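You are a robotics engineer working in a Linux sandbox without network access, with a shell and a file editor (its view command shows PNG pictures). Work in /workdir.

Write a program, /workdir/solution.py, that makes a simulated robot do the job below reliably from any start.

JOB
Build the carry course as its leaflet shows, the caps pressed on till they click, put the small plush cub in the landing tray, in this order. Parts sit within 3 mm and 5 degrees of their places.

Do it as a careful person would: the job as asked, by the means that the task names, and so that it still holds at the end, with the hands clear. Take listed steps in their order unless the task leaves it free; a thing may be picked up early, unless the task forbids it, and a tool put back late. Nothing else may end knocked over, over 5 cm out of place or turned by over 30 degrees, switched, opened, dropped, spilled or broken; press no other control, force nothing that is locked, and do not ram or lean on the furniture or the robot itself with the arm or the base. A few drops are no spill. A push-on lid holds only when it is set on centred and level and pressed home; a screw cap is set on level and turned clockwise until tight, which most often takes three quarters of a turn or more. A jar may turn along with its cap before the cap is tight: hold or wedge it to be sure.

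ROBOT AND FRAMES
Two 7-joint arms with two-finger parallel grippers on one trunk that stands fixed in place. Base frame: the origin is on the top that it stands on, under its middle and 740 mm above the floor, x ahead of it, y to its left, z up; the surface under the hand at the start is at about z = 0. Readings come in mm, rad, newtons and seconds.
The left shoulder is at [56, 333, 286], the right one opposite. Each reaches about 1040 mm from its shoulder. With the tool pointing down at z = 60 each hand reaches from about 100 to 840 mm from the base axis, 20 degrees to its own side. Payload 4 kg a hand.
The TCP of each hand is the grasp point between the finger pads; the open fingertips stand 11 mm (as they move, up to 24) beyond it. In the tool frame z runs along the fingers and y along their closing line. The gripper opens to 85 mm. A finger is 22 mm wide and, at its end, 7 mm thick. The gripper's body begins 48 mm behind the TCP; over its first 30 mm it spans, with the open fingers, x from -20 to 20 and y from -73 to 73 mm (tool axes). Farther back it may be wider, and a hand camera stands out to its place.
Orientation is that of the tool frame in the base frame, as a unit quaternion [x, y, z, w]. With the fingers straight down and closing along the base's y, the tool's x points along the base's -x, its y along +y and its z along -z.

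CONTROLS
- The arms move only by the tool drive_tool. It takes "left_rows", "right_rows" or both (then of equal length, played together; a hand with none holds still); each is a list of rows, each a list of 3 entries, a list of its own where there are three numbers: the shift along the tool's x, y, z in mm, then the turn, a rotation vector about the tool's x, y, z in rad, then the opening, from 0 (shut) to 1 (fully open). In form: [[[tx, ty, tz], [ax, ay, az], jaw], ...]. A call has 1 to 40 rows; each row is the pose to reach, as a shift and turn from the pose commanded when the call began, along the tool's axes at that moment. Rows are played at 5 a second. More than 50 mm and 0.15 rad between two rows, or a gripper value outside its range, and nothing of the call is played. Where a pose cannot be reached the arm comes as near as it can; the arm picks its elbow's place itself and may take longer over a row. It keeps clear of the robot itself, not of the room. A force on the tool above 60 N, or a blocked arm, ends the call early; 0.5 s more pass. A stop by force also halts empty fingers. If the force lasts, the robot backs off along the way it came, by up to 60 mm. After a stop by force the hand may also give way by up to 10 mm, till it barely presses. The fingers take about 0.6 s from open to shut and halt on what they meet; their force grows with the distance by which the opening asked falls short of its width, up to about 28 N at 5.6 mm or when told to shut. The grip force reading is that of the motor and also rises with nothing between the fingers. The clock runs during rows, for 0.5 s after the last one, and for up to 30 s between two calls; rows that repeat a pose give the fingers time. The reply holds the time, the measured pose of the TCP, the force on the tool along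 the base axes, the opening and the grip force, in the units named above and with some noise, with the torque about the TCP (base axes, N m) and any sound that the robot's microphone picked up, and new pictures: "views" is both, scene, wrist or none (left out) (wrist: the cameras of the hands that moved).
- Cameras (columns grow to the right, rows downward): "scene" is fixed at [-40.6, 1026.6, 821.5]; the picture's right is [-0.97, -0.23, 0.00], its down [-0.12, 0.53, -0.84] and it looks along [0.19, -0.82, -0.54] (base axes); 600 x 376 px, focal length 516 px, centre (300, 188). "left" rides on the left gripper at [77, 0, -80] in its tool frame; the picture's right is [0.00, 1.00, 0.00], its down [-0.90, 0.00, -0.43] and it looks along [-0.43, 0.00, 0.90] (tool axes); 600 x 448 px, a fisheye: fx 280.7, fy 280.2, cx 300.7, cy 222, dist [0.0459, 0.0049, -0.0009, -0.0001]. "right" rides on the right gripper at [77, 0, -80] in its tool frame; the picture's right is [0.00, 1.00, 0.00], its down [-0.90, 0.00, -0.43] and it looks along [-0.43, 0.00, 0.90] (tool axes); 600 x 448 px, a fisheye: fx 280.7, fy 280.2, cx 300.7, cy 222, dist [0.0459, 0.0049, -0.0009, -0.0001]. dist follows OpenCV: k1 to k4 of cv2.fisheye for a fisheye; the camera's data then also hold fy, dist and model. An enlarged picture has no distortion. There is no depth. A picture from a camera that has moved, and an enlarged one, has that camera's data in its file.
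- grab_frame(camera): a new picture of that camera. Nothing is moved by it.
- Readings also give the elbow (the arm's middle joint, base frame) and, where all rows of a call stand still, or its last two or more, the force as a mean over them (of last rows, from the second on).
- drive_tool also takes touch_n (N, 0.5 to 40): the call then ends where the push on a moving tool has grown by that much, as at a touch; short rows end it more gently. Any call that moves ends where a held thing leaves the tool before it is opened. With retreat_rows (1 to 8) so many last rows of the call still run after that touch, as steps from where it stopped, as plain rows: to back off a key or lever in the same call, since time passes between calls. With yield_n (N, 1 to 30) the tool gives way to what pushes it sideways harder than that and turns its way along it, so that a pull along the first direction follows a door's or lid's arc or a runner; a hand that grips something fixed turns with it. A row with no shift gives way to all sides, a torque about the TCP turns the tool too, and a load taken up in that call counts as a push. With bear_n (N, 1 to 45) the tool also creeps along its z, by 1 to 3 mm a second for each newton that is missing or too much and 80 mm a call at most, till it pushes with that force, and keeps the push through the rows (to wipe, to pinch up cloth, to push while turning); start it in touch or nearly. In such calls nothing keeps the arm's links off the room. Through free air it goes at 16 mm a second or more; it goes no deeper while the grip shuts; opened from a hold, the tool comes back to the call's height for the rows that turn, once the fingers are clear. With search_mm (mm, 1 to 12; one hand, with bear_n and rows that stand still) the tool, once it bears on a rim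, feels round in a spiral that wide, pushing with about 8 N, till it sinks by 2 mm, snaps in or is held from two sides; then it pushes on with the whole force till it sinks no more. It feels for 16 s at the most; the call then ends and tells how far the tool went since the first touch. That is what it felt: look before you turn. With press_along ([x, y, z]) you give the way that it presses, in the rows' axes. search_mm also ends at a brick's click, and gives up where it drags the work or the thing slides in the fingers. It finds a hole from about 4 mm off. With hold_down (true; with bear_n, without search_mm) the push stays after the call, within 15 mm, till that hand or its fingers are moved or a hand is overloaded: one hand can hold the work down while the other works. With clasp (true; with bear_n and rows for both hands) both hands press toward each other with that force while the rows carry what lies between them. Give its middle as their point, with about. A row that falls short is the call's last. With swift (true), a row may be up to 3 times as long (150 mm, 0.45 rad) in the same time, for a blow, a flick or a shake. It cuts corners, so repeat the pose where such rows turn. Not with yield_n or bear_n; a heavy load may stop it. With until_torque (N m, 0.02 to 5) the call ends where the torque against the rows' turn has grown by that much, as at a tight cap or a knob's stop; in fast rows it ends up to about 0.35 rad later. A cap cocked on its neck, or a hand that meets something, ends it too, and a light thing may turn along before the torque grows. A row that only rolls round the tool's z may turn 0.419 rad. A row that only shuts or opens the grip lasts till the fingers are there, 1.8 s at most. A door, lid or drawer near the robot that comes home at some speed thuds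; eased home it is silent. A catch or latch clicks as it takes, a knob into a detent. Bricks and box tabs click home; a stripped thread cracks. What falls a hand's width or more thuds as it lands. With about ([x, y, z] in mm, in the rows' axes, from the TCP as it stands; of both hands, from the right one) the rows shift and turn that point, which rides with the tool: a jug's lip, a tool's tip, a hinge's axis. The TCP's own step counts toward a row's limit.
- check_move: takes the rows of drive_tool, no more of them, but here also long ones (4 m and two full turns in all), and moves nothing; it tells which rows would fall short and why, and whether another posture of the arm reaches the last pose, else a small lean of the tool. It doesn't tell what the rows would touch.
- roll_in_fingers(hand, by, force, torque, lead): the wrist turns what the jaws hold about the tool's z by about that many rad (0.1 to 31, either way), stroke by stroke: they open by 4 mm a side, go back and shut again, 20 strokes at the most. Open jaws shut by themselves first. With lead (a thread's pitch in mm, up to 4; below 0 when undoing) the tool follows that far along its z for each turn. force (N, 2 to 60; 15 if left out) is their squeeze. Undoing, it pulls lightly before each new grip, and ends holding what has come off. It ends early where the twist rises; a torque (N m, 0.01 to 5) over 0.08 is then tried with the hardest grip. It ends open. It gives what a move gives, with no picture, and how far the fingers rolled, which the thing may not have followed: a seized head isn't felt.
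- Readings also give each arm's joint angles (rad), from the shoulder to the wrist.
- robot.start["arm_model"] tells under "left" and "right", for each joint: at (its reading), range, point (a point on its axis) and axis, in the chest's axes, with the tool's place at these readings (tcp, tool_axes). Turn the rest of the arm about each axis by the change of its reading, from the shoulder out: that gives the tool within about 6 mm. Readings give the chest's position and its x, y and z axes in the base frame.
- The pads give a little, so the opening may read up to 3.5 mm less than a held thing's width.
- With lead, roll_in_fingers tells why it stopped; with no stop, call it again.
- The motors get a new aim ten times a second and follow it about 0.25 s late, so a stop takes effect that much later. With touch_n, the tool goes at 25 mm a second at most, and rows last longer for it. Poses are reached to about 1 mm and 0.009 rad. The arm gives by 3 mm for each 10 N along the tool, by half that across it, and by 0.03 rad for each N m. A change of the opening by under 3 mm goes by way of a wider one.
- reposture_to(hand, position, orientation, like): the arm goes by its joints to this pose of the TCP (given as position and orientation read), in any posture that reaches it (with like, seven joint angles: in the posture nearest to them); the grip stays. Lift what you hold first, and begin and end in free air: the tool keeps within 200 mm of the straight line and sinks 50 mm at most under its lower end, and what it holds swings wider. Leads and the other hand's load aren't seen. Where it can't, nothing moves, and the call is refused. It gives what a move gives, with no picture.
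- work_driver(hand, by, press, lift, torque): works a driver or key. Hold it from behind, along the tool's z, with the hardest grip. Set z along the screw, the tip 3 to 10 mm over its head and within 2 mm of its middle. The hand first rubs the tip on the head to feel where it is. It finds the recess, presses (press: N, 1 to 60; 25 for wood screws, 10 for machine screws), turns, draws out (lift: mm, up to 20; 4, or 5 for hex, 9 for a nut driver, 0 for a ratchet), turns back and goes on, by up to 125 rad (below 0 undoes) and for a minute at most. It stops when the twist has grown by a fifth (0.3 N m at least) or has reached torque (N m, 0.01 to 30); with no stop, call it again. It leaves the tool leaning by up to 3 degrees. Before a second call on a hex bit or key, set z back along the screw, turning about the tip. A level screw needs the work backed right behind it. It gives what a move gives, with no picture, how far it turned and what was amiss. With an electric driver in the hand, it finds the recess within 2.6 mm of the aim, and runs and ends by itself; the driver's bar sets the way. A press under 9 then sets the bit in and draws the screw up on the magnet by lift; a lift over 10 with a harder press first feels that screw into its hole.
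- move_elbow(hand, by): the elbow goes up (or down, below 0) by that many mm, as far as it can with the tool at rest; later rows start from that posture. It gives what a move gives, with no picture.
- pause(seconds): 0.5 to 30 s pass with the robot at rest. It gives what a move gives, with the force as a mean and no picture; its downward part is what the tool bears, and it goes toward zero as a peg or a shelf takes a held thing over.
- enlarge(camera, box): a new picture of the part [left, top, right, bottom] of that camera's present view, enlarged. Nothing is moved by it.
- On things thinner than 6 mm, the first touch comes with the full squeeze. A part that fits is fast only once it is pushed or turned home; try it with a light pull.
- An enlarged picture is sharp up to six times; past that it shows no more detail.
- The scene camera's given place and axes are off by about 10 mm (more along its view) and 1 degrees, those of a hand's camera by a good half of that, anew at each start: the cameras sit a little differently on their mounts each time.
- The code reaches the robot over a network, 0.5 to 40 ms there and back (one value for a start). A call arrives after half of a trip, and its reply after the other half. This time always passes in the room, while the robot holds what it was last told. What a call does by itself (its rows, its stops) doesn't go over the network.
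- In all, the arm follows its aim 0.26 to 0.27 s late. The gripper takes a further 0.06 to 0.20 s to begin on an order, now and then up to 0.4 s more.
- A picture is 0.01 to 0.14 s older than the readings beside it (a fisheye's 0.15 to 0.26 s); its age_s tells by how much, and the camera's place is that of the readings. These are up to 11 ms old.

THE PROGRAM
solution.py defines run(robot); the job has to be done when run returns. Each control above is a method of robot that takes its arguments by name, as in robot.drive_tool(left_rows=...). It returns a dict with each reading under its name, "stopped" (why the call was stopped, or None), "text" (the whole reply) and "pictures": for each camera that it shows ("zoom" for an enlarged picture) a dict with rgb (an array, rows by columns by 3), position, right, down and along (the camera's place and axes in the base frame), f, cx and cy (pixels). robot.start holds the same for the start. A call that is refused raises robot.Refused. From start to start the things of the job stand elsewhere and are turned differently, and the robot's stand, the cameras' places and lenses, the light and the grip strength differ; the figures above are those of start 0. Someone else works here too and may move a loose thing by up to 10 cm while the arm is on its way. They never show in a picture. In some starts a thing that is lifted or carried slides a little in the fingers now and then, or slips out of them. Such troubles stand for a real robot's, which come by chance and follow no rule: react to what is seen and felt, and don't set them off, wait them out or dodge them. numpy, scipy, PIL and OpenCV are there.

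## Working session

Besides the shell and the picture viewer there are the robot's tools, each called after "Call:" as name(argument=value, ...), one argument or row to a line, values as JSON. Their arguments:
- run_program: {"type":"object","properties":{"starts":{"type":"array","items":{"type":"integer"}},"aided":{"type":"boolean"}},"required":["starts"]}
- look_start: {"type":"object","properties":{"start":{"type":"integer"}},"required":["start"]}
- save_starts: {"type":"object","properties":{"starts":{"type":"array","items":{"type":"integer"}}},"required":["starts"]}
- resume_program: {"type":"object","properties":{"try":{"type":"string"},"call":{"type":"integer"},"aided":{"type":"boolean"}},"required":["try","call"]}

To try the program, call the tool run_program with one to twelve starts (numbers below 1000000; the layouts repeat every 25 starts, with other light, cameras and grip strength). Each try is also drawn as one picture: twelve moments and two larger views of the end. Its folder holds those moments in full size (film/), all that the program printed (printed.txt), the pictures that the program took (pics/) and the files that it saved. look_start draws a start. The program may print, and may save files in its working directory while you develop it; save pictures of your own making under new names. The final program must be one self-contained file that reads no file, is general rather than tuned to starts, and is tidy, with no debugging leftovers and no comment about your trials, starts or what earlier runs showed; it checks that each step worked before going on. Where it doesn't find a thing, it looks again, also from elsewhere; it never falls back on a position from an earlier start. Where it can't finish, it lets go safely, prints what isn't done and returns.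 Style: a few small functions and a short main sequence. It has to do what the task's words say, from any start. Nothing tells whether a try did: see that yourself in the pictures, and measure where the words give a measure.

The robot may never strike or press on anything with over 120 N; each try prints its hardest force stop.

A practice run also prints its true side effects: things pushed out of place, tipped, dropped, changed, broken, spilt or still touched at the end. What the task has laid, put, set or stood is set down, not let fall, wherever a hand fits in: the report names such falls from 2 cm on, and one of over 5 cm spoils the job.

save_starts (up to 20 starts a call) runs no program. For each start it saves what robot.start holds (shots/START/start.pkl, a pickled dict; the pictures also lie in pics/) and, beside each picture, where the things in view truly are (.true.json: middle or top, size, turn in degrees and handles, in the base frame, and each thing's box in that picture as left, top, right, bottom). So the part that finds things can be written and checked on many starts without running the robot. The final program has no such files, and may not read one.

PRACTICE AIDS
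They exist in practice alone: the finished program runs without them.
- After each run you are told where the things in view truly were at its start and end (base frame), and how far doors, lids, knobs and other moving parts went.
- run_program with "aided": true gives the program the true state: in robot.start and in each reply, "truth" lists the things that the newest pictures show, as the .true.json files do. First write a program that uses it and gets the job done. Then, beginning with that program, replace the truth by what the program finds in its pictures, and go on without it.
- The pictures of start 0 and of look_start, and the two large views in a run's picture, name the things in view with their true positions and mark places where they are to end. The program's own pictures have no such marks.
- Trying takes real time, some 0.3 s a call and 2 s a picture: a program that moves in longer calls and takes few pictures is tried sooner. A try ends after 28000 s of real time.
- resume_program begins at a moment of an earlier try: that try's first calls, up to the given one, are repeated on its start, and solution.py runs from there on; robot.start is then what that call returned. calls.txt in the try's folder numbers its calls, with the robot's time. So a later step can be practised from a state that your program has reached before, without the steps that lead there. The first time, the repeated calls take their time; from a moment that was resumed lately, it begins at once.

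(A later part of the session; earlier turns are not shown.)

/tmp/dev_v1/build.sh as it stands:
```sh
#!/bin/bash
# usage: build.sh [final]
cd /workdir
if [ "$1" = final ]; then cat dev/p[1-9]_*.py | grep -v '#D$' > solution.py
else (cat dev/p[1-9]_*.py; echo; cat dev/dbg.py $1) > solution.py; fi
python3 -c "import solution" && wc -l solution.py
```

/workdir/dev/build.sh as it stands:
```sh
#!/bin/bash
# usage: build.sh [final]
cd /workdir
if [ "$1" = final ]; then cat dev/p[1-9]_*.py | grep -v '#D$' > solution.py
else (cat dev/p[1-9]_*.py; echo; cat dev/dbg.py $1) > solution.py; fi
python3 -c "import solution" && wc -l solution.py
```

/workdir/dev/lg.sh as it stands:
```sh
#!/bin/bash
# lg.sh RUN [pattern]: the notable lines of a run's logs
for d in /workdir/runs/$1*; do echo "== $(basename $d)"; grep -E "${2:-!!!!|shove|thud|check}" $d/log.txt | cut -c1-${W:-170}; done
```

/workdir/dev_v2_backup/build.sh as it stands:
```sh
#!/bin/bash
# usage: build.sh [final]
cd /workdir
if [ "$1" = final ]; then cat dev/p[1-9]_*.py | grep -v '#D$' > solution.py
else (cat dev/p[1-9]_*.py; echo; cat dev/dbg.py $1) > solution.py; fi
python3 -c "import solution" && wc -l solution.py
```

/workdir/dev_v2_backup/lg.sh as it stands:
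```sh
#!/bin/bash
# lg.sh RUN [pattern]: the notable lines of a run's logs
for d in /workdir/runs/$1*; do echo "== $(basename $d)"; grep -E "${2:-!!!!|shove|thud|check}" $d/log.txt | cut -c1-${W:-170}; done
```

```bash
cd /workdir; cat dev/p6_job.py dev/dbg.py dev/x10.py dev/t1.py dev/ed.py
```

```text
# ---------------------------------------------------------------------------- the job

IN_FINGERS = (1, 0.3, 4, 0.02, 0.04, 0.01)      # how far a guess at a held part may be off, in the tool's axes
IN_SEAT = (2, 2, 2, 0.02, 0.02, 0.02)
NUDGES = [(0, 0)] * 3 + [(radius * np.cos(a), radius * np.sin(a)) for radius in (1.1, 2) for a in turns(72)]
STEPS = ([(POST, seat) for seat in POST_SEATS] + [(BAR, BAR_SEAT)] + [(CAP, seat) for seat in CAP_SEATS]
         + [(TRAY, TRAY_SEAT), (CUB, CUB_SEAT)])


def measure(arm, kind, guesses, slack, pivot=None):
    """A thing's pose from a close look, or None if it does not show where it is thought to be."""
    if kind is CUB:
        return next(matches(arm.look(), CUB, guesses[0][2, 3], near=guesses[0]), None)
    pose, share, _ = best_fit([arm.look(kind.points(guesses[0]))], kind, guesses, slack, pivot)
    note("measure", kind.name, guesses[0], "->", pose, share)  #D
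    return pose if share > 0.3 else None


def confirm(arm, thing, within):
    """Make sure that a thing still lies where it did, and note its place more exactly."""
    found = measure(arm, thing.kind, [thing.pose], FLAT)
    if found is None or apart(found, thing.pose) > within + 6 * (thing.kind is CUB):
        raise Trouble(f"the {thing.kind.name} is no longer where it was")
    thing.pose = found


def grasp(bench, arm, thing, grip, opening):
    """Go to a thing and close the fingers on it."""
    kind = thing.kind
    arm.set_opening(opening)
    arm.travel(hover(kind, thing.pose @ grip), bench.solids())
    confirm(arm, thing, 6)
    pose = thing.pose @ grip
    arm.settle(backed(hover(kind, pose), -15))
    arm.move(arm.aim @ level(z=apart(arm.pose, pose)), 4, touch_n=4)
    if apart(arm.pose, pose) > 5:
        raise Cramped(f"the fingers met something on their way to the {kind.name}")
    confirm(arm, thing, 3)
    arm.set_opening(kind.shut)
    arm.held, arm.grip = kind, inv(thing.pose) @ arm.pose
    aside = (inv(grip) @ arm.grip)[1, 3]
    arm.grip = arm.grip @ level(y=-aside)
    note("gripped", arm.pose, arm.gap, arm.squeeze, aside)  #D
    bench.things.remove(thing)


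def lift(arm):
    clear = raised(arm.aim, 28)
    arm.drive(between(arm.aim, clear, 6) + between(clear, lifted(arm.aim), 12))


def on_spigot(grip):
    return apply(grip, [(-11, 0, 24), (11, 0, 24)])[:, 2].min() > 104


def regauge(arm):
    """Measure how the held part sits in the fingers; it may have slid down or swung."""
    kind, pads = arm.held, arm.pose @ level(z=14)
    swings = (0,) if kind in (CAP, CUB) else (0, -0.2, 0.2, -0.4, 0.4)
    guesses = [pads @ frame(turn=(0, swing, 0)) @ level(z=-14) @ inv(arm.grip) @ level(z=-slide)
               for swing in swings for slide in range(0, kind.sag + 16, 5)]
    if kind is POST:
        guesses = [guess for guess in guesses if on_spigot(inv(guess) @ arm.pose) == (arm.gap < 12)] or guesses
    found = measure(arm, kind, guesses, IN_FINGERS, pads)
    if found is None:
        raise Trouble(f"the {kind.name} does not show in the fingers")
    arm.grip = inv(found) @ arm.pose


def insert(bench, arm, seat):
    """Lower the held part into its seat by touch; while it stays on the rim, measure and try again."""
    kind = arm.held
    for nudge in NUDGES:
        regauge(arm)
        pose = level(*nudge) @ seat @ arm.grip
        if room([pose], hand_balls(kind.width), bench.solids()).min() < -3:
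            break
        arm.settle(raised(pose, kind.depth + 3))
        note("entry", pose, arm.pose)  #D
        entered = raised(arm.aim, -8)
        arm.drive(between(arm.aim, entered, 1.5) + between(entered, raised(entered, -kind.depth - 12), 4), touch_n=6)
        if arm.pose[2, 3] < pose[2, 3] + kind.depth - 4 and press_home(arm, pose[2, 3]):
            return
        arm.move(raised(pose, kind.depth + 8), 8)
    raise Trouble(f"the {kind.name} does not go into its place")


def press_home(arm, height):
    """Push the held part on till it clicks or the hand is down at that height; tells whether it is."""
    if "snap" not in arm.heard and (arm.held is CAP or arm.pose[2, 3] > height + 1.5):
        arm.move(raised(arm.aim, height - arm.pose[2, 3] - 10), 2, touch_n=25 if arm.held is CAP else 12)
    return "snap" in arm.heard or arm.pose[2, 3] < height + 2.5


def lay_down(bench, arm, seat):
    """Lower the soft cub till the tray bears it."""
    arm.settle(raised(seat @ arm.grip, CUB.depth + 15))
    arm.move(raised(seat @ arm.grip, -2), 5, touch_n=7)
    if apart(arm.pose, seat @ arm.grip) > 12:
        raise Trouble("the cub does not go down into the tray")


def place(bench, arm, seat):
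    """Carry the held thing to its seat, put it in, let go and see that it sits there."""
    kind = arm.held
    if kind is not CUB and apart(arm.pose @ inv(arm.grip), seat) < 4:      # it has dropped in by itself
        press_home(arm, arm.pose[2, 3] - 2)
    else:
        lift(arm)
        arm.travel(above_seat(kind, seat @ arm.grip), bench.solids())
        (lay_down if kind is CUB else insert)(bench, arm, seat)
    arm.set_opening(kind.release)
    arm.move(hover(kind, arm.aim), 12)
    found = measure(arm, kind, [seat], IN_SEAT)
    note("seated", found)  #D
    middle = kind.solids[0][0]
    if found is None or apart(found @ middle, seat @ middle) > (20 if kind is CUB else 4):
        raise Trouble(f"the {kind.name} does not sit in its place")
    bench.things.append(Thing(kind, seat, seated=True))


def free_spots(bench, kind, near, rest=level()):
    """Poses in which a thing could rest on the table well away from all else, the nearest first."""
    board = bench.waiting(BOARD)[0]
    spots = [board.pose @ level(x, y, 0, yaw) @ rest
             for x, y, yaw in product((-190, -140, -80, -20, 40), range(-420, 421, 60), turns(30))]
    clear = room(spots, kind.balls(level()), bench.solids()[1:]).min(1)
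    return sorted((spot for spot, gap in zip(spots, clear) if gap > 35), key=lambda spot: apart(spot, near))


def let_go(bench, arm, spots=None):
    """Set down what the hand still holds, on a free spot if it gets there, and draw back; lists that spot."""
    used = []
    with suppress(Trouble):
        if arm.held:
            arm.move(raised(arm.aim, 40), 6)
            with suppress(Trouble):
                regauge(arm)
        if arm.held:
            used = spots or [*islice((spot for spot in free_spots(bench, arm.held, arm.pose) if best_end(
                arm, arm.held, [spot], arm.grip, bench.solids()[1:])[0] < 8), 1)]
        for spot in used:
            arm.travel(raised(spot @ arm.grip, 35 + arm.held.sag), bench.solids())
    with suppress(Trouble):
        if arm.held:
            arm.move(raised(arm.aim, -arm.aim[2, 3]), 3, touch_n=4)
    with suppress(Trouble):
        arm.set_opening(max(arm.opening, arm.gap + (40 if arm.held is CUB else 14)))
        if arm.pose[2, 3] < HIGH - 100:
            arm.move(backed(arm.aim, 50), 12, touch_n=15)
    return used


def shift(bench, thing, seat):
    """Lay a thing that no hand can take to its seat on a spot from which one can; lists that spot."""
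    kind, solids = thing.kind, bench.solids(without=thing)
    if any(plans(arm, thing, [thing.pose], solids) for arm in bench.arms.values()):
        rest = level() if thing.pose[2, 2] > 0.7 else lying(kind.solids[0][0][2, 3], kind.width / 2, 0)
        for spot in free_spots(bench, kind, thing.pose, rest)[:80]:
            plan = choose(bench, Thing(kind, spot), seat) and choose(bench, thing, inv(bench.waiting(BOARD)[0].pose) @ spot)
            if plan:
                arm, grip, opening, end = plan
                grasp(bench, arm, thing, grip, opening)
                lift(arm)
                return let_go(bench, arm, [end])
    return []


def shove(bench, thing):
    """Push or drag a thing slowly out of a corner in which the fingers cannot get round it."""
    solids = bench.solids(without=thing)
    ways = [(*way, arm) for arm in bench.arms.values() for way in shoves(arm, thing, solids) if way[0] < np.inf]
    if not ways:
        raise Trouble(f"no hand can get at the {thing.kind.name}")
    _, first, last, dragged, arm = min(ways, key=lambda way: way[0])
    note("shove", _, first, last, dragged)  #D
    bench.call(arm)
    arm.set_opening(0)
    arm.travel(backed(first, 60), bench.solids())
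    confirm(arm, thing, 6)
    arm.settle(backed(first, 25))
    arm.move(backed(arm.aim, -25 - 6 * dragged), 3, touch_n=4)
    bench.things.remove(thing)
    last, left = arm.aim @ inv(first) @ last, np.inf
    if dragged:
        arm.move(last, 3, bear_n=5)
    else:
        while arm.move(last, 2, touch_n=35) and apart(arm.pose, last) < left - 0.5:     # while it gives way
            left = apart(arm.pose, last)
    arm.move(backed(arm.aim, 60), 10)


def install(bench, kind, seat):
    """Get one thing into its seat, beginning anew when something goes wrong."""
    hints, cramped = [], False
    for _ in range(10):
        thing = bench.find(kind, "right" if kind is TRAY else "left", hints)
        try:
            plan = None if cramped else choose(bench, thing, seat)
            if plan:
                arm, grip, opening, end = plan
                grasp(bench, arm, thing, grip, opening)
                hints = [end, thing.pose]
                return place(bench, arm, end)
            hints, cramped = [] if cramped else shift(bench, thing, seat), False
            if not hints:
                shove(bench, thing)
        except Trouble as trouble:
            print(f"{trouble}; trying again")
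            cramped = isinstance(trouble, Cramped)
            for arm in bench.arms.values():
                hints = let_go(bench, arm) + hints
    raise Trouble(f"the {kind.name} could not be put in its place")


def run(robot):
    robot = Spy(robot)  #D
    bench, done = Bench(robot), 0
    try:
        for arm in bench.arms.values():
            calibrate(bench, arm)
        holder = bench.find(HOLDER)
        bench.things += [Thing(POST, holder.pose @ hole) for hole in HOLDER_HOLES]
        for kind, seat in STEPS:
            install(bench, kind, seat)
            done += 1
        print("The course is built and the cub lies in the tray.")
    except (Trouble, robot.Refused) as trouble:
        print(f"Stopped: {trouble}. Not done:", ", ".join(kind.name for kind, _ in STEPS[done:]))
    for arm in bench.arms.values():
        with suppress(Trouble, robot.Refused):
            if arm.held:
                let_go(bench, arm)
            bench.park(arm)
def show(T): return f'({T[0,3]:.1f},{T[1,3]:.1f},{T[2,3]:.1f} y{np.degrees(heading(T)):.1f} t{np.degrees(np.arccos(np.clip(abs(T[2,2]),0,1))):.1f})'
CALLS=[0,0.0,0]
def note(*a):
    print(f'[{CALLS[0]} {CALLS[1]:.0f}s]',*[show(x) if isinstance(x,np.ndarray) and x.shape==(4,4) else (np.round(np.array(x,float),2).tolist() if isinstance(x,(np.ndarray,float,np.floating)) else x) for x in a],file=LOG(),flush=True)
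_LOG=[]
def LOG():
    import sys
    if not CALLS[0]: return sys.stdout
    if not _LOG: _LOG.append(open('log.txt','w'))
    return _LOG[0]
_print=print
def print(*a,**k):
    _print(*a,**k)
    if 'file' not in k and CALLS[0]: _print(f'[{CALLS[0]} {CALLS[1]:.0f}s] !!!!',*a,file=LOG(),flush=True)
class Spy:
    def __init__(s,r): s.r=r; s.start=r.start; s.Refused=r.Refused; s.old={}
    def __getattr__(s,name):
        def call(**kw):
            CALLS[0]+=1
            r=getattr(s.r,name)(**kw)
            CALLS[1]=r.get('time',CALLS[1])
            h=kw.get('hand') or ('left' if 'left_rows' in kw else 'right')
            if (name=='drive_tool' and (r['stopped'] or len(kw)>1 or r.get('heard'))):
                note('  ',name[:5],h,{k:v for k,v in kw.items() if k in('touch_n','bear_n','search_mm')},r[h+'_position'],'F',r[h+'_force'],'gap',r[h+'_finger_gap'],(r['stopped'] or '')[11:80],r.get('heard',''))
            return r
        return call

import pickle as _pk
FITS=[];_PICS={}
_fit=fit; _best=best_fit
def _log(views,kind,**k):
    if all('dist' not in v.data for v in views) and CALLS[0]:
        for v in views:
            if not hasattr(v,'_p'): v._p={**v.data,'rgb':cv2.imencode('.jpg',v.data['rgb'],[1,95,cv2.IMWRITE_JPEG_SAMPLING_FACTOR,cv2.IMWRITE_JPEG_SAMPLING_FACTOR_444])[1],'blank':getattr(v,'_b',[])}
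        FITS.append(dict(call=CALLS[0],kind=kind.name,pics=[v._p for v in views],gain=views[0].camera.gain,error=views[0].camera.error.copy(),**k))
        _pk.dump(FITS,open('fits.pkl','wb'))
def best_fit(views,kind,guesses,slack,pivot=None,reach=8):
    out=_best(views,kind,guesses,slack,pivot,reach)
    _log(views,kind,guesses=guesses,guess=out[2],slack=slack,pivot=pivot,reach=reach,out=out)
    return out
_blank=View.blank
def _bl(s,c): s._b=getattr(s,'_b',[])+[c]; _blank(s,c)
View.blank=_bl
DROPS={'post':2}     # per kind: how many are dropped
PICK=[0,1]           # steps to run
_rng=[];_done={}
_travel=Arm.travel
_install=install
def install(bench,kind,seat):
    _done['now']=DROPS.get(kind.name,0)>0; DROPS[kind.name]=DROPS.get(kind.name,0)-1
    try: _install(bench,kind,seat)
    except Trouble as t: print('FAILED',t)
def travel(self,end,solids):
    if not (self.held and _done.get('now')): return _travel(self,end,solids)
    _done['now']=False
    if not _rng: _rng.append(np.random.default_rng(int(self.robot.start['pictures']['left']['rgb'].sum())))
    route=next(self.routes(self.aim,end,self.roll,self.balls(),solids))
    k=int(_rng[0].integers(0,len(route)-1)); rows=self.rows((route+[route[-1]]*6)[:k+5])
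    for row in rows[self.side+'_rows'][k:k+2]: row[2]=min((self.gap+(50 if self.held is CUB else 14))/85,1)
    rep=self.robot.drive_tool(**rows); self.read(rep); self.aim=self.pose
    note('DROPPED',self.held.name,route[k]@inv(self.grip),rep.get('heard'))
    self.drive([self.aim]*2)
    return _travel(self,end,solids)
Arm.travel=travel
STEPS=[STEPS[i] for i in PICK]
import sys,pickle,time,json; sys.path.insert(0,'dev')
exec(''.join(open(f'dev/{n}.py').read() for n in ('p1_geometry','p2_things','p3_vision','p4_arm','p5_scene','p6_job','dbg')))
np.set_printoptions(suppress=True,linewidth=200,precision=2)
from sheet import sheet
def draw(view,shapes,pose,reach=1):
    im=view.data['rgb'].copy(); m=np.isnan(view.rgb[...,0]); im[m]=im[m]//2+np.uint8([0,0,60])
    for s in shapes:
        e=edges(view,*s,pose,reach); uv=view.project(apply(pose,e[:,:3]))
        for u,r in zip(uv,e):
            ok=r[7] and norm(u-r[3:5])<max(1,0.5*view.data['f']/apart(view.eye(),pose))
            cv2.circle(im,tuple(np.round(u).astype(int)),1,(0,255,0) if ok else (255,0,255),-1)
    return im

from PIL import Image
import glob
def load(run,n,cam=None):
    d=glob.glob(f'/workdir/runs/{run}*')[0]
    f=glob.glob(f'{d}/pics/{n:03d}_*.json'); f=[x for x in f if 'true' not in x][0]
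    j=json.load(open(f)); j=j.get('camera',j) if isinstance(j.get('camera'),dict) else j
    p={k:(np.array(v) if isinstance(v,list) else v) for k,v in j.items()}; p['rgb']=np.array(Image.open(f[:-4]+'png').convert('RGB'))
    return View(p,cam or Camera())
KINDS={k.name:k for k in (BOARD,HOLDER,POST,BAR,CAP,TRAY)}
def mk(p,c):
    v=View({**p,'rgb':cv2.imdecode(p['rgb'],1)},c)
    for b in p.get('blank',[]): v.blank(b)
    return v
def fits(run):
    out=[]
    for d in sorted(glob.glob(f'/workdir/runs/{run}*/fits.pkl')):
        for e in pickle.load(open(d,'rb')):
            c=Camera(); c.gain=e['gain']; c.error=e['error'].copy(); e['cam']=c; e['run']=d.split('/')[-2]
            e['views']=lambda e=e,c=c:[mk(p,c) for p in e['pics']]
            out.append(e)
    return out
def edit(f,*pairs):
    import glob
    f=glob.glob(f'/workdir/dev/{f}*.py')[0]
    s=open(f).read()
    for a,b in zip(pairs[::2],pairs[1::2]):
        assert s.count(a)==1,(s.count(a),a)
        s=s.replace(a,b)
    open(f,'w').write(s)
```

```bash
cd /workdir; W=200 dev/lg.sh 021 '!!!!|DROPPED|shove|chosen|located|seated'; ls runs/021_start53 runs/021_start53/pics | head -80
```

```text
== 021_start50
[88 142s] located post (400.7,257.5,2.2 y89.9 t0.1) 0.75 (400.7,257.6,4.0 y89.9 t0.0) 0.78
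[89 142s] chosen left 0.56 (400.7,257.6,100.0 y89.9 t0.0) (377.9,-0.5,112.0 y119.9 t0.0) 38
[102 172s] DROPPED post (377.9,-0.5,106.0 y119.9 t0.0) None
[103 172s] !!!! the post is not in the fingers; trying again
[122 194s] located post (287.6,-4.5,26.7 y-96.4 t89.1) 0.85 (286.7,-5.1,24.0 y-96.0 t90.0) 0.83
[123 194s] chosen left 26.68 (278.6,-81.3,42.6 y84.0 t44.0) (387.2,15.5,92.6 y59.9 t46.0) 38
[148 240s] seated (377.6,-1.4,14.6 y-120.1 t0.5)
[160 259s] located post (400.8,322.2,3.5 y89.9 t0.3) 0.77 (400.8,321.6,4.0 y89.9 t0.0) 0.76
[161 259s] chosen left 0.57 (400.8,321.6,100.0 y89.9 t0.0) (261.9,-0.3,112.0 y119.9 t0.0) 38
[174 280s] DROPPED post (386.8,181.3,132.4 y101.9 t0.1) thud
[175 280s] !!!! the post is not in the fingers; trying again
[194 303s] located post (392.0,136.7,26.2 y-172.0 t68.6) 0.82 (382.0,135.3,24.0 y-171.7 t90.0) 0.44
[195 303s] chosen left 36.16 (368.6,133.4,55.4 y-172.0 t22.6) (245.8,-9.6,48.6 y29.9 t46.0) 38
[213 341s] !!!! the post does not go into its place; trying again
[249 397s] located post (265.6,-20.2,33.7 y-168.2 t76.7) 0.82 (261.3,-4.2,8.0 y-159.7 t90.0) 0.48
[254 410s] chosen left 30.72 (125.5,-112.8,26.6 y119.9 t44.0) (271.2,15.7,72.6 y59.9 t46.0) 38
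[255 410s] chosen left 17.1 (181.5,-37.7,36.5 y-168.2 t13.3) (138.6,-135.7,30.5 y-60.1 t0.0) 38
[292 474s] located post (80.8,-74.9,-3.7 y-53.0 t82.9) 0.76 (89.9,-67.5,8.0 y-60.0 t90.0) 0.79
[293 474s] chosen left 30.53 (118.2,-116.5,26.6 y120.0 t44.0) (245.8,-9.6,72.6 y-150.1 t46.0) 38
[317 519s] seated (261.7,0.2,16.1 y29.9 t0.6)
[317 519s] !!!! The course is built and the cub lies in the tray.
== 021_start52
[72 103s] located post (402.0,258.3,2.0 y89.8 t0.2) 0.8 (401.9,258.3,4.0 y89.8 t0.0) 0.79
[73 103s] chosen left 0.56 (401.9,258.3,100.0 y89.8 t0.0) (379.0,0.1,112.0 y119.8 t0.0) 38
[86 124s] DROPPED post (413.3,134.7,85.0 y104.7 t0.1) None
[87 125s] !!!! the post is not in the fingers; trying again
[110 149s] located post (402.0,323.0,2.4 y89.8 t0.2) 0.78 (401.9,322.4,4.0 y89.8 t0.0) 0.77
[111 149s] chosen left 0.58 (401.9,322.4,100.0 y149.8 t0.0) (379.0,0.1,112.0 y119.8 t0.0) 38
[135 184s] seated (379.2,-0.3,15.1 y59.8 t0.4)
[147 199s] located post (429.0,130.0,6.8 y-83.7 t89.9) 0.78 (429.0,130.3,8.0 y-83.7 t90.0) 0.81
[147 199s] shove -4.78 (434.1,73.4,40.0 y105.0 t0.0) (443.2,39.6,40.0 y105.0 t0.0) True
[169 240s] located post (438.5,96.9,8.3 y-83.6 t89.0) 0.79 (438.4,97.4,8.0 y-83.5 t90.0) 0.79
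[174 256s] chosen right 36.81 (447.0,21.3,26.6 y-83.5 t44.0) (247.1,8.6,92.6 y-29.9 t46.0) 24
[188 280s] DROPPED post (280.2,18.6,138.9 y-40.6 t18.0) None
[189 281s] !!!! the post is not in the fingers; trying again
[210 310s] located post (302.1,10.7,20.0 y-58.9 t88.7) 0.79 (303.5,12.3,24.0 y-59.5 t90.0) 0.79
[215 327s] chosen right 21.77 (352.5,-71.0,42.6 y-59.5 t44.0) (247.1,8.6,112.6 y-29.9 t46.0) 38
[240 366s] seated (261.9,0.3,15.8 y-29.9 t0.4)
[240 366s] !!!! The course is built and the cub lies in the tray.
== 021_start53
[72 102s] located post (300.8,257.6,8.4 y89.9 t1.3) 0.78 (303.2,256.3,4.0 y89.9 t0.0) 0.69
[73 102s] chosen left 1.18 (303.2,256.3,100.0 y89.9 t0.0) (277.7,-0.8,112.0 y119.8 t0.0) 38
[87 125s] DROPPED post (277.7,-0.8,106.0 y119.8 t0.0) None
[88 126s] !!!! the post is not in the fingers; trying again
[107 147s] located post (593.5,399.4,19.8 y-83.5 t76.9) 0.42 (597.0,397.7,8.0 y-87.3 t90.0) 0.37
[115 166s] located post (257.7,27.6,21.8 y-104.3 t88.2) 0.72 (258.2,26.6,24.0 y-104.9 t90.0) 0.76
[123 188s] chosen right 28.32 (19.2,-125.5,26.6 y-150.2 t44.0) (261.0,9.2,92.6 y-30.0 t46.0) 38
[128 198s] chosen left 13.7 (236.9,-53.6,46.5 y75.1 t0.0) (13.6,-128.7,30.5 y29.8 t0.0) 38
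[164 251s] located post (593.2,399.0,20.7 y-84.0 t78.7) 0.42 (597.0,397.9,8.0 y-87.2 t90.0) 0.37
[172 270s] located post (298.4,324.5,4.1 y89.9 t2.1) 0.81 (301.1,321.6,4.0 y89.9 t0.0) 0.77
[173 270s] chosen left 1.52 (301.1,321.6,100.0 y149.9 t0.0) (277.7,-0.8,112.0 y119.8 t0.0) 38
[200 309s] seated (276.9,0.0,16.6 y59.8 t0.8)
[212 324s] located post (593.2,398.6,20.7 y-84.3 t79.8) 0.4 (596.9,397.9,8.0 y-87.2 t90.0) 0.37
[244 387s] located post (341.4,483.6,0.3 y179.9 t89.8) 0.59 (344.2,482.0,8.0 y179.7 t90.0) 0.35
[256 422s] located post (85.9,-85.9,11.1 y-149.9 t89.1) 0.82 (83.3,-87.2,8.0 y-149.9 t90.0) 0.69
[273 464s] chosen left 24.37 (56.4,-164.1,26.6 y29.8 t44.0) (170.9,-16.4,112.6 y119.8 t46.0) 38
[274 464s] chosen left 14.68 (11.5,-128.8,30.5 y-149.9 t0.0) (44.6,-170.8,30.5 y29.8 t0.0) 38
[291 493s] DROPPED post (48.2,-236.0,397.5 y101.7 t89.9) thud
[305 511s] located post (593.4,398.4,21.0 y-84.2 t79.5) 0.41 (597.2,397.7,8.0 y-87.3 t90.0) 0.37
[347 585s] located post (347.7,483.7,2.5 y179.9 t90.0) 0.62 (215.8,482.5,8.0 y-0.0 t90.0) 0.36
[364 635s] chosen left 35.41 (-6.9,262.2,26.6 y-30.2 t44.0) (177.8,8.9,124.6 y29.8 t46.0) 38
[365 635s] chosen left 24.37 (58.9,435.9,26.6 y-150.2 t44.0) (171.1,15.7,112.6 y59.8 t46.0) 38
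[402 713s] chosen right 28.03 (39.0,-174.0,26.6 y29.8 t44.0) (170.4,16.0,92.6 y-120.0 t46.0) 38
[407 725s] chosen left 23.18 (264.7,483.8,25.0 y179.9 t0.1) (44.6,-170.8,30.5 y29.8 t0.0) 38
[420 743s] !!!! the post is not in the fingers; trying again
[437 765s] located post (593.1,398.3,20.7 y-84.2 t79.5) 0.41 (596.9,397.5,8.0 y-87.2 t90.0) 0.38
[475 833s] located post (339.0,483.7,2.7 y-179.9 t88.5) 0.59 (239.0,481.7,8.0 y0.3 t90.0) 0.33
[489 866s] located post (40.0,-277.8,7.9 y92.7 t89.4) 0.8 (39.9,-278.0,8.0 y92.9 t90.0) 0.78
[496 883s] chosen right 31.9 (65.6,-441.7,26.6 y149.8 t44.0) (177.2,-9.3,124.6 y-30.0 t46.0) 38
[509 913s] chosen left 33.5 (-7.2,202.2,26.6 y-30.2 t44.0) (177.8,8.9,124.6 y29.8 t46.0) 38
[520 935s] chosen left 27.99 (40.5,174.4,26.6 y-30.2 t44.0) (170.9,-16.4,92.6 y119.8 t46.0) 38
[529 955s] chosen left 32.61 (69.3,441.9,26.6 y29.8 t44.0) (170.9,-16.4,124.6 y119.8 t46.0) 38
[537 975s] shove -17.97 (65.9,-213.6,31.0 y165.0 t17.2) (12.8,-199.4,31.0 y165.0 t17.2) False
[560 1013s] located post (593.2,398.6,20.7 y-84.2 t79.5) 0.4 (596.8,397.8,8.0 y-87.2 t90.0) 0.37
[590 1073s] located post (367.6,483.4,2.3 y179.9 t89.1) 0.58 (218.0,481.8,8.0 y0.2 t90.0) 0.33
[602 1103s] located post (393.2,229.8,-4.0 y3.6 t89.7) 0.55 (500.9,226.9,8.0 y-177.0 t90.0) 0.45
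[628 1158s] located post (610.3,-216.4,3.9 y-170.7 t89.9) 0.41 (610.4,-217.7,8.0 y-170.8 t90.0) 0.4
[628 1158s] !!!! FAILED the post was not found
[628 1158s] !!!! The course is built and the cub lies in the tray.
== 021_start56
[72 101s] located post (396.9,263.4,5.2 y89.8 t3.7) 0.78 (400.4,257.9,4.0 y89.8 t0.0) 0.7
[73 101s] chosen left 0.56 (400.4,257.9,100.0 y89.8 t0.0) (377.5,-0.1,112.0 y119.8 t0.0) 38
[87 130s] DROPPED post (377.5,-0.1,106.0 y119.8 t0.0) None
[88 131s] !!!! the post is not in the fingers; trying again
[107 153s] located post (420.2,-60.7,24.7 y-132.9 t89.7) 0.82 (420.3,-61.1,24.0 y-133.0 t90.0) 0.82
[108 153s] chosen left 39.0 (400.5,-87.2,40.9 y-133.0 t45.2) (361.2,-5.6,48.6 y18.3 t46.0) 38
[127 185s] !!!! the post does not go into its place; trying again
[156 225s] located post (400.6,323.5,0.7 y89.8 t0.3) 0.79 (400.6,322.8,4.0 y89.8 t0.0) 0.76
[157 225s] chosen left 0.58 (400.6,322.8,100.0 y149.8 t0.0) (377.5,-0.1,112.0 y119.8 t0.0) 38
[180 258s] seated (376.5,1.1,16.3 y59.8 t0.9)
[208 305s] located post (156.4,-5.0,6.5 y70.6 t89.1) 0.78 (155.4,-8.6,8.0 y70.8 t90.0) 0.8
[211 316s] chosen left 30.72 (124.8,-111.8,26.6 y119.8 t44.0) (245.4,-8.9,72.6 y-150.2 t46.0) 38
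[212 316s] chosen left 15.56 (182.7,69.8,30.5 y-109.2 t0.0) (138.0,-134.7,30.5 y119.8 t0.0) 38
[228 342s] DROPPED post (96.8,-62.7,152.6 y-60.2 t90.0) thud
[243 361s] located post (139.4,-151.5,2.9 y118.8 t88.1) 0.75 (94.1,-52.0,8.0 y-62.8 t90.0) 0.83
[252 395s] chosen left 28.75 (135.3,-9.2,26.6 y119.8 t44.0) (270.9,16.4,92.6 y59.8 t46.0) 38
[257 406s] chosen right 30.94 (125.8,113.6,26.6 y-120.2 t44.0) (271.4,-15.3,72.6 y-60.0 t46.0) 38
[261 406s] chosen right 38.82 (119.8,66.7,26.6 y-30.2 t44.0) (271.4,-15.3,92.6 y-60.0 t46.0) 24
[274 438s] chosen left 23.09 (157.4,136.6,26.6 y29.8 t44.0) (245.4,-8.9,112.6 y29.8 t46.0) 38
[283 457s] chosen left 29.22 (139.8,55.1,26.6 y-30.2 t44.0) (245.4,-8.9,92.6 y29.8 t46.0) 38
[288 469s] chosen right 26.66 (155.8,-255.0,26.6 y-30.2 t44.0) (246.1,10.0,112.6 y-30.0 t46.0) 38
[296 479s] chosen left 30.08 (140.9,-143.3,29.7 y117.2 t20.0) (161.0,-258.0,29.7 y149.8 t20.0) 38
[333 529s] located post (70.3,-207.3,4.6 y-28.1 t88.0) 0.78 (69.4,-208.4,8.0 y-30.2 t90.0) 0.84
[338 541s] chosen right 26.69 (152.9,-257.0,26.6 y-30.2 t44.0) (246.1,10.0,112.6 y-30.0 t46.0) 38
[363 581s] seated (261.3,1.7,15.5 y-30.0 t0.2)
[363 581s] !!!! The course is built and the cub lies in the tray.
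== 021_start57
[78 118s] located post (400.2,257.0,1.2 y90.0 t0.1) 0.72 (400.2,257.3,4.0 y90.0 t0.0) 0.7
[79 118s] chosen left 0.56 (400.2,257.3,100.0 y90.0 t0.0) (377.6,-1.1,112.0 y119.8 t0.0) 38
[92 149s] DROPPED post (411.3,198.7,74.3 y97.5 t0.1) None
[93 150s] !!!! the post is not in the fingers; trying again
[112 172s] located post (414.3,224.9,5.4 y-55.4 t88.5) 0.85 (414.4,224.9,8.0 y-55.5 t90.0) 0.84
[121 195s] chosen left 21.34 (241.0,391.0,26.6 y-90.2 t44.0) (386.9,15.0,112.6 y59.8 t46.0) 38
[130 215s] chosen left 36.34 (472.5,140.4,29.7 y-55.5 t20.0) (241.0,396.9,29.7 y89.8 t20.0) 38
[167 276s] located post (248.0,291.1,19.3 y88.9 t88.4) 0.58 (241.8,293.1,8.0 y89.7 t90.0) 0.85
[168 276s] chosen left 21.36 (242.2,389.7,26.6 y-90.3 t44.0) (386.9,15.0,112.6 y59.8 t46.0) 38
[196 331s] seated (376.8,-1.9,15.9 y-120.2 t1.3)
[208 350s] located post (400.5,321.6,3.6 y90.0 t0.2) 0.76 (400.5,321.2,4.0 y90.0 t0.0) 0.75
[209 350s] chosen left 0.57 (400.5,321.2,100.0 y120.0 t0.0) (261.6,-0.7,112.0 y119.8 t0.0) 38
[223 370s] DROPPED post (400.5,251.3,133.8 y89.9 t0.2) thud
[224 371s] !!!! the post is not in the fingers; trying again
[243 392s] located post (398.6,264.6,33.8 y-90.4 t84.9) 0.83 (399.1,261.0,8.0 y-90.7 t90.0) 0.47
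[244 392s] chosen left 21.65 (241.0,391.0,26.6 y-90.2 t44.0) (270.9,15.4,112.6 y59.8 t46.0) 38
[253 426s] chosen left 21.48 (241.2,451.0,26.6 y-90.2 t44.0) (270.9,15.4,112.6 y59.8 t46.0) 38
[254 426s] chosen left 23.31 (398.1,192.4,49.1 y89.6 t25.1) (241.1,424.9,29.7 y-90.2 t20.0) 38
[297 494s] located post (236.4,355.6,6.4 y90.3 t89.5) 0.66 (237.1,352.4,8.0 y90.1 t90.0) 0.56
[302 521s] chosen left 22.16 (181.2,451.2,26.6 y-90.2 t44.0) (270.9,15.4,112.6 y59.8 t46.0) 38
[303 521s] chosen left 27.77 (235.9,446.3,27.3 y-89.7 t20.5) (181.1,445.1,29.7 y-90.2 t20.0) 38
[313 535s] !!!! the post is no longer where it was; trying again
[330 555s] located post (247.5,347.0,21.7 y89.6 t89.3) 0.59 (239.3,353.7,6.4 y90.1 t89.5) 0.74
[331 555s] chosen left 21.96 (181.2,451.2,26.6 y-90.2 t44.0) (270.9,15.4,112.6 y59.8 t46.0) 38
[332 555s] chosen left 27.76 (239.1,444.4,27.3 y-89.9 t20.5) (181.1,445.1,29.7 y-90.2 t20.0) 38
[367 618s] located post (179.9,356.6,7.3 y90.3 t89.2) 0.8 (180.3,355.6,8.0 y89.8 t90.0) 0.78
[368 618s] chosen left 21.53 (180.6,452.2,26.6 y-90.2 t44.0) (270.9,15.4,112.6 y59.8 t46.0) 38
[377 632s] !!!! the fingers met something on their way to the post; trying again
[484 779s] located post (670.4,-276.7,8.5 y4.0 t12.1) 0.48 (596.6,-269.8,8.0 y-1.5 t90.0) 0.37
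[484 779s] !!!! FAILED the post was not found
[484 779s] !!!! The course is built and the cub lies in the tray.
== 021_start58
[72 103s] located post (401.4,256.8,3.0 y89.7 t0.2) 0.79 (401.3,256.9,4.0 y89.7 t0.0) 0.82
[73 103s] chosen left 0.56 (401.3,256.9,100.0 y89.7 t0.0) (378.1,-0.9,112.0 y119.7 t0.0) 38
[86 124s] DROPPED post (413.4,166.6,79.5 y101.0 t0.0) None
[87 125s] !!!! the post is not in the fingers; trying again
[106 147s] located post (496.8,108.2,9.2 y-139.2 t83.7) 0.81 (495.5,106.6,8.0 y-136.9 t90.0) 0.55
[107 147s] chosen left 17.7 (440.4,59.6,32.1 y-139.2 t37.7) (365.5,-8.1,92.6 y29.7 t46.0) 38
[133 195s] seated (377.1,-0.6,15.3 y29.7 t0.4)
[145 212s] located post (401.4,322.8,0.8 y89.7 t0.2) 0.79 (401.3,322.2,4.0 y89.7 t0.0) 0.77
[146 212s] chosen left 0.57 (401.3,322.2,100.0 y149.7 t0.0) (262.1,-0.3,112.0 y119.7 t0.0) 38
[160 235s] DROPPED post (340.0,83.0,133.1 y68.7 t0.0) None
[161 236s] !!!! the post is not in the fingers; trying again
[180 257s] located post (343.1,51.5,26.0 y-111.3 t89.3) 0.78 (342.8,51.3,24.0 y-111.2 t90.0) 0.73
[181 257s] chosen left 24.35 (307.8,-38.8,42.6 y-111.2 t44.0) (246.0,-9.5,112.6 y29.7 t46.0) 38
[206 304s] seated (260.7,-1.3,15.3 y29.7 t0.8)
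[206 304s] !!!! The course is built and the cub lies in the tray.
runs/021_start53:
calls.txt
film
film.png
fits.pkl
log.txt
pics
printed.txt
solution.py

runs/021_start53/pics:
000_left.json
000_left.png
000_right.json
000_right.png
000_scene.json
000_scene.png
012_right.json
012_right.png
014_right.json
014_right.png
017_zoom.json
017_zoom.png
024_zoom.json
024_zoom.png
030_zoom.json
030_zoom.png
036_zoom.json
036_zoom.png
046_left.json
046_left.png
048_left.json
048_left.png
051_zoom.json
051_zoom.png
058_zoom.json
058_zoom.png
064_zoom.json
064_zoom.png
070_zoom.json
070_zoom.png
077_left.json
077_left.png
079_left.json
079_left.png
082_zoom.json
082_zoom.png
085_zoom.json
085_zoom.png
095_zoom.json
095_zoom.png
101_zoom.json
101_zoom.png
116_left.json
116_left.png
119_zoom.json
119_zoom.png
121_zoom.json
121_zoom.png
123_zoom.json
123_zoom.png
126_zoom.json
126_zoom.png
130_zoom.json
130_zoom.png
132_zoom.json
132_zoom.png
135_zoom.json
135_zoom.png
158_zoom.json
158_zoom.png
163_zoom.json
163_zoom.png
168_zoom.json
168_zoom.png
183_left.json
183_left.png
185_zoom.json
185_zoom.png
187_zoom.json
```

```bash
cd /workdir; dev/build.sh; du -sh runs; df -h /workdir | tail -1
```

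```text
1246 solution.py
1.5G	runs
/dev/vda        252G  3.0G   79G   4% /
```

Call:
run_program(
  starts=[86,27,32,40,109,113,103,117,118,119],
)

```text
start 86: the program ran to its end; ended at 754 s after 537 calls; force stops 0; side effects: none; picture: runs/022_start86/film.png
truly, at the start (base frame, mm): hurdle post middle [400.0, 322.0, 69.0], turned -90.0 degrees; hurdle post middle [400.0, 258.0, 69.0], turned -90.0 degrees; striped crossbar middle [325.0, 306.0, 6.0], turned -173.0 degrees; landing tray middle [340.0, -381.0, 17.0], turned 150.0 degrees; post cap middle [398.0, 220.0, 12.0], turned 143.0 degrees; post cap middle [466.0, -28.0, 11.0], turned -55.0 degrees; small plush cub middle [320.0, 122.0, 36.0]; landing tray top [340.0, -381.0, 4.0], turned 150.0 degrees; course leaflet middle [639.0, -47.0, 133.0], turned -84.0 degrees; black lab book middle [630.0, 340.0, 7.0], turned -87.0 degrees
truly, at the end (base frame, mm): hurdle post middle [262.0, 0.0, 81.0], turned -60.0 degrees; hurdle post middle [378.0, 0.0, 81.0], turned -60.0 degrees; striped crossbar middle [320.0, 0.0, 127.0], turned -90.0 degrees; landing tray middle [340.0, -381.0, 17.0], turned 150.0 degrees; post cap middle [360.0, 419.0, 10.0], turned 150.0 degrees; post cap middle [378.0, 0.0, 144.0], turned 95.0 degrees; small plush cub middle [320.0, 122.0, 36.0]; landing tray top [340.0, -381.0, 4.0], turned 150.0 degrees
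the fingers met something on their way to the cap; trying again
the fingers met something on their way to the cap; trying again
the cap is not in the fingers; trying again
the fingers met something on their way to the cap; trying again
Stopped: the cap could not be put in its place. Not done: cap, tray, cub

start 27: the program ran to its end; ended at 461 s after 327 calls; force stops 0; side effects: none; picture: runs/022_start27/film.png
truly, at the start (base frame, mm): hurdle post middle [400.0, 322.0, 69.0], turned -90.0 degrees; hurdle post middle [400.0, 258.0, 69.0], turned -90.0 degrees; striped crossbar middle [67.0, 163.0, 6.0], turned 151.0 degrees; landing tray middle [356.0, -364.0, 17.0], turned -113.0 degrees; post cap middle [443.0, 108.0, 11.0], turned 143.0 degrees; post cap middle [243.0, 402.0, 11.0], turned 64.0 degrees; small plush cub middle [320.0, 122.0, 36.0]; landing tray top [356.0, -364.0, 4.0], turned -113.0 degrees; black lab book middle [630.0, 340.0, 7.0], turned -87.0 degrees; course leaflet middle [598.0, -18.0, 133.0], turned -93.0 degrees
truly, at the end (base frame, mm): hurdle post middle [262.0, 0.0, 81.0], turned -118.0 degrees; hurdle post middle [378.0, 0.0, 81.0], turned -60.0 degrees; striped crossbar middle [320.0, 0.0, 127.0], turned 90.0 degrees; landing tray middle [320.0, -125.0, 33.0], turned -90.0 degrees; post cap middle [378.0, 0.0, 144.0], turned -36.0 degrees; post cap middle [262.0, 0.0, 144.0], turned 34.0 degrees; small plush cub middle [320.0, -121.0, 40.0]; landing tray top [320.0, -125.0, 20.0], turned -90.0 degrees
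The course is built and the cub lies in the tray.

start 32: the program ran to its end; ended at 490 s after 363 calls; force stops 0; side effects: none; picture: runs/022_start32/film.png
truly, at the start (base frame, mm): hurdle post middle [400.0, 322.0, 69.0], turned -90.0 degrees; hurdle post middle [400.0, 258.0, 69.0], turned -90.0 degrees; striped crossbar middle [312.0, 361.0, 6.0], turned -10.0 degrees; landing tray middle [317.0, -364.0, 17.0], turned 70.0 degrees; post cap middle [450.0, 242.0, 11.0], turned -94.0 degrees; post cap middle [443.0, 97.0, 11.0], turned -65.0 degrees; small plush cub middle [320.0, 122.0, 36.0]; landing tray top [317.0, -364.0, 4.0], turned 70.0 degrees; black lab book middle [630.0, 340.0, 7.0], turned -87.0 degrees; course leaflet middle [638.0, -68.0, 133.0], turned -92.0 degrees
truly, at the end (base frame, mm): hurdle post middle [262.0, 0.0, 81.0], turned -90.0 degrees; hurdle post middle [378.0, -1.0, 81.0], turned -54.0 degrees; striped crossbar middle [320.0, -1.0, 127.0], turned -90.0 degrees; landing tray middle [319.0, -125.0, 33.0], turned -90.0 degrees; post cap middle [262.0, 0.0, 144.0], turned -95.0 degrees; post cap middle [378.0, -1.0, 144.0], turned -66.0 degrees; small plush cub middle [320.0, -120.0, 40.0]; landing tray top [319.0, -125.0, 20.0], turned -90.0 degrees
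the right arm did not get through; trying again
The course is built and the cub lies in the tray.

start 40: the program ran to its end; ended at 475 s after 342 calls; force stops 0; side effects: none; picture: runs/022_start40/film.png
truly, at the start (base frame, mm): hurdle post middle [400.0, 322.0, 69.0], turned -90.0 degrees; hurdle post middle [400.0, 258.0, 69.0], turned -90.0 degrees; striped crossbar middle [232.0, 345.0, 6.0], turned -89.0 degrees; landing tray middle [225.0, -381.0, 17.0], turned -91.0 degrees; post cap middle [171.0, 158.0, 11.0], turned -156.0 degrees; post cap middle [194.0, 56.0, 11.0], turned -30.0 degrees; small plush cub middle [320.0, 122.0, 36.0]; landing tray top [225.0, -381.0, 4.0], turned -91.0 degrees; black lab book middle [630.0, 340.0, 7.0], turned -87.0 degrees; course leaflet middle [634.0, -50.0, 133.0], turned -109.0 degrees
truly, at the end (base frame, mm): hurdle post middle [262.0, -1.0, 81.0], turned -150.0 degrees; hurdle post middle [378.0, 0.0, 81.0], turned -60.0 degrees; striped crossbar middle [320.0, 0.0, 127.0], turned -90.0 degrees; landing tray middle [319.0, -125.0, 33.0], turned -90.0 degrees; post cap middle [262.0, -1.0, 144.0], turned 24.0 degrees; post cap middle [378.0, 0.0, 144.0], turned -30.0 degrees; small plush cub middle [320.0, -120.0, 40.0]; landing tray top [319.0, -125.0, 20.0], turned -90.0 degrees
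The course is built and the cub lies in the tray.

start 109: the program ran to its end; ended at 563 s after 376 calls; force stops 0; side effects: none; picture: runs/022_start109/film.png
truly, at the start (base frame, mm): hurdle post middle [300.0, 322.0, 69.0], turned -90.0 degrees; hurdle post middle [300.0, 258.0, 69.0], turned -90.0 degrees; striped crossbar middle [343.0, 286.0, 6.0], turned 174.0 degrees; landing tray middle [253.0, -417.0, 17.0], turned -17.0 degrees; post cap middle [390.0, 98.0, 11.0], turned -23.0 degrees; post cap middle [-21.0, 306.0, 11.0], turned -90.0 degrees; small plush cub middle [220.0, 122.0, 36.0]; landing tray top [253.0, -417.0, 4.0], turned -17.0 degrees; course leaflet middle [527.0, -64.0, 133.0], turned -90.0 degrees; black lab book middle [530.0, 340.0, 7.0], turned -87.0 degrees
truly, at the end (base frame, mm): hurdle post middle [162.0, 0.0, 81.0], turned -120.0 degrees; hurdle post middle [278.0, 0.0, 81.0], turned -60.0 degrees; striped crossbar middle [379.0, 376.0, 6.0], turned -177.0 degrees; landing tray middle [253.0, -417.0, 17.0], turned -17.0 degrees; post cap middle [390.0, 98.0, 11.0], turned -23.0 degrees; post cap middle [-21.0, 306.0, 11.0], turned -90.0 degrees; small plush cub middle [220.0, 122.0, 36.0]; landing tray top [253.0, -417.0, 4.0], turned -17.0 degrees; white lab book middle [530.0, -450.0, 7.0], turned -94.0 degrees; black lab book middle [538.0, 343.0, 7.0], turned -86.0 degrees
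the fingers met something on their way to the crossbar; trying again
the fingers met something on their way to the crossbar; trying again
the fingers met something on their way to the crossbar; trying again
the fingers met something on their way to the crossbar; trying again
the fingers met something on their way to the crossbar; trying again
Stopped: the crossbar could not be put in its place. Not done: crossbar, cap, cap, tray, cub

start 113: the program ran to its end; ended at 457 s after 322 calls; force stops 0; side effects: none; picture: runs/022_start113/film.png
truly, at the start (base frame, mm): hurdle post middle [400.0, 322.0, 69.0], turned -90.0 degrees; hurdle post middle [400.0, 258.0, 69.0], turned -90.0 degrees; striped crossbar middle [335.0, 357.0, 6.0], turned -175.0 degrees; landing tray middle [262.0, -352.0, 17.0], turned 15.0 degrees; post cap middle [206.0, 327.0, 11.0], turned 40.0 degrees; post cap middle [425.0, 204.0, 11.0], turned -123.0 degrees; small plush cub middle [320.0, 122.0, 36.0]; landing tray top [262.0, -352.0, 4.0], turned 15.0 degrees; black lab book middle [630.0, 340.0, 7.0], turned -87.0 degrees; course leaflet middle [579.0, -30.0, 133.0], turned -92.0 degrees
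truly, at the end (base frame, mm): hurdle post middle [262.0, 0.0, 81.0], turned -119.0 degrees; hurdle post middle [378.0, -1.0, 81.0], turned -60.0 degrees; striped crossbar middle [320.0, -1.0, 127.0], turned 90.0 degrees; landing tray middle [320.0, -125.0, 33.0], turned -90.0 degrees; post cap middle [262.0, 0.0, 144.0], turned -19.0 degrees; post cap middle [378.0, -1.0, 144.0], turned -153.0 degrees; small plush cub middle [320.0, -120.0, 40.0]; landing tray top [320.0, -125.0, 20.0], turned -90.0 degrees
The course is built and the cub lies in the tray.

start 103: the program ran to its end; ended at 642 s after 463 calls; force stops 0; side effects: none; picture: runs/022_start103/film.png
truly, at the start (base frame, mm): hurdle post middle [300.0, 322.0, 69.0], turned -90.0 degrees; hurdle post middle [300.0, 258.0, 69.0], turned -90.0 degrees; striped crossbar middle [191.0, 366.0, 6.0], turned 132.0 degrees; landing tray middle [258.0, -345.0, 17.0], turned 22.0 degrees; post cap middle [337.0, 372.0, 11.0], turned 62.0 degrees; post cap middle [44.0, 110.0, 11.0], turned 164.0 degrees; small plush cub middle [220.0, 122.0, 36.0]; landing tray top [258.0, -345.0, 4.0], turned 22.0 degrees; course leaflet middle [542.0, -23.0, 133.0], turned -81.0 degrees; black lab book middle [530.0, 340.0, 7.0], turned -87.0 degrees
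truly, at the end (base frame, mm): hurdle post middle [162.0, 0.0, 81.0], turned -120.0 degrees; hurdle post middle [278.0, 0.0, 81.0], turned -61.0 degrees; striped crossbar middle [219.0, -1.0, 127.0], turned 90.0 degrees; landing tray middle [220.0, -125.0, 33.0], turned -90.0 degrees; post cap middle [278.0, 0.0, 144.0], turned 2.0 degrees; post cap middle [162.0, 0.0, 144.0], turned 77.0 degrees; small plush cub middle [221.0, -120.0, 40.0]; landing tray top [220.0, -125.0, 20.0], turned -90.0 degrees; white lab book middle [530.0, -450.0, 7.0], turned -94.0 degrees; black lab book middle [530.0, 340.0, 7.0], turned -87.0 degrees
the cap is no longer where it was; trying again
the tray is no longer where it was; trying again
the tray is no longer where it was; trying again
the tray is no longer where it was; trying again
the cub is no longer where it was; trying again
The course is built and the cub lies in the tray.

start 117: the program ran to its end; ended at 468 s after 337 calls; force stops 0; side effects: none; picture: runs/022_start117/film.png
truly, at the start (base frame, mm): hurdle post middle [400.0, 322.0, 69.0], turned -90.0 degrees; hurdle post middle [400.0, 258.0, 69.0], turned -90.0 degrees; striped crossbar middle [190.0, 332.0, 6.0], turned 130.0 degrees; landing tray middle [229.0, -362.0, 17.0], turned -29.0 degrees; post cap middle [393.0, 429.0, 11.0], turned -41.0 degrees; post cap middle [437.0, 344.0, 11.0], turned -78.0 degrees; small plush cub middle [320.0, 122.0, 36.0]; landing tray top [229.0, -362.0, 4.0], turned -29.0 degrees; course leaflet middle [585.0, -78.0, 133.0], turned -83.0 degrees; black lab book middle [630.0, 340.0, 7.0], turned -87.0 degrees; carrier plate middle [407.0, 921.0, 17.0], turned -78.0 degrees; round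 wooden block middle [400.0, 920.0, 7.0], turned -180.0 degrees
truly, at the end (base frame, mm): hurdle post middle [262.0, 0.0, 81.0], turned -60.0 degrees; hurdle post middle [378.0, 0.0, 81.0], turned -60.0 degrees; striped crossbar middle [320.0, 0.0, 127.0], turned 90.0 degrees; landing tray middle [320.0, -125.0, 33.0], turned -90.0 degrees; post cap middle [262.0, 0.0, 144.0], turned -11.0 degrees; post cap middle [377.0, 0.0, 144.0], turned -108.0 degrees; small plush cub middle [321.0, -122.0, 40.0]; landing tray top [320.0, -125.0, 20.0], turned -90.0 degrees
The course is built and the cub lies in the tray.

start 118: the program ran to its end; ended at 461 s after 335 calls; force stops 0; side effects: none; picture: runs/022_start118/film.png
truly, at the start (base frame, mm): hurdle post middle [400.0, 322.0, 69.0], turned -90.0 degrees; hurdle post middle [400.0, 258.0, 69.0], turned -90.0 degrees; striped crossbar middle [459.0, 119.0, 6.0], turned -13.0 degrees; landing tray middle [291.0, -368.0, 17.0], turned 138.0 degrees; post cap middle [317.0, 317.0, 11.0], turned -6.0 degrees; post cap middle [159.0, 294.0, 11.0], turned -57.0 degrees; small plush cub middle [320.0, 122.0, 36.0]; landing tray top [291.0, -368.0, 4.0], turned 138.0 degrees; course leaflet middle [625.0, -43.0, 133.0], turned -96.0 degrees; black lab book middle [630.0, 340.0, 7.0], turned -87.0 degrees
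truly, at the end (base frame, mm): hurdle post middle [262.0, 0.0, 81.0], turned -150.0 degrees; hurdle post middle [378.0, 0.0, 81.0], turned -60.0 degrees; striped crossbar middle [319.0, -1.0, 127.0], turned 90.0 degrees; landing tray middle [320.0, -125.0, 33.0], turned 90.0 degrees; post cap middle [378.0, 0.0, 144.0], turned -36.0 degrees; post cap middle [262.0, 0.0, 144.0], turned 156.0 degrees; small plush cub middle [321.0, -122.0, 40.0]; landing tray top [320.0, -125.0, 20.0], turned -90.0 degrees
The course is built and the cub lies in the tray.

start 119: the program ran to its end; ended at 446 s after 327 calls; force stops 0; side effects: none; picture: runs/022_start119/film.png
truly, at the start (base frame, mm): hurdle post middle [400.0, 322.0, 69.0], turned -90.0 degrees; hurdle post middle [400.0, 258.0, 69.0], turned -90.0 degrees; striped crossbar middle [268.0, 324.0, 6.0], turned 59.0 degrees; landing tray middle [358.0, -379.0, 17.0], turned 19.0 degrees; post cap middle [440.0, 377.0, 11.0], turned 19.0 degrees; post cap middle [96.0, 11.0, 11.0], turned -3.0 degrees; small plush cub middle [320.0, 122.0, 36.0]; landing tray top [358.0, -379.0, 4.0], turned 19.0 degrees; course leaflet middle [572.0, -55.0, 133.0], turned -89.0 degrees; black lab book middle [630.0, 340.0, 7.0], turned -87.0 degrees
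truly, at the end (base frame, mm): hurdle post middle [262.0, 0.0, 81.0], turned -120.0 degrees; hurdle post middle [378.0, -1.0, 81.0], turned -71.0 degrees; striped crossbar middle [320.0, -1.0, 127.0], turned 90.0 degrees; landing tray middle [320.0, -125.0, 33.0], turned -90.0 degrees; post cap middle [378.0, -1.0, 144.0], turned -41.0 degrees; post cap middle [262.0, 0.0, 144.0], turned -33.0 degrees; small plush cub middle [321.0, -120.0, 40.0]; landing tray top [320.0, -125.0, 20.0], turned -90.0 degrees
The course is built and the cub lies in the tray.
```

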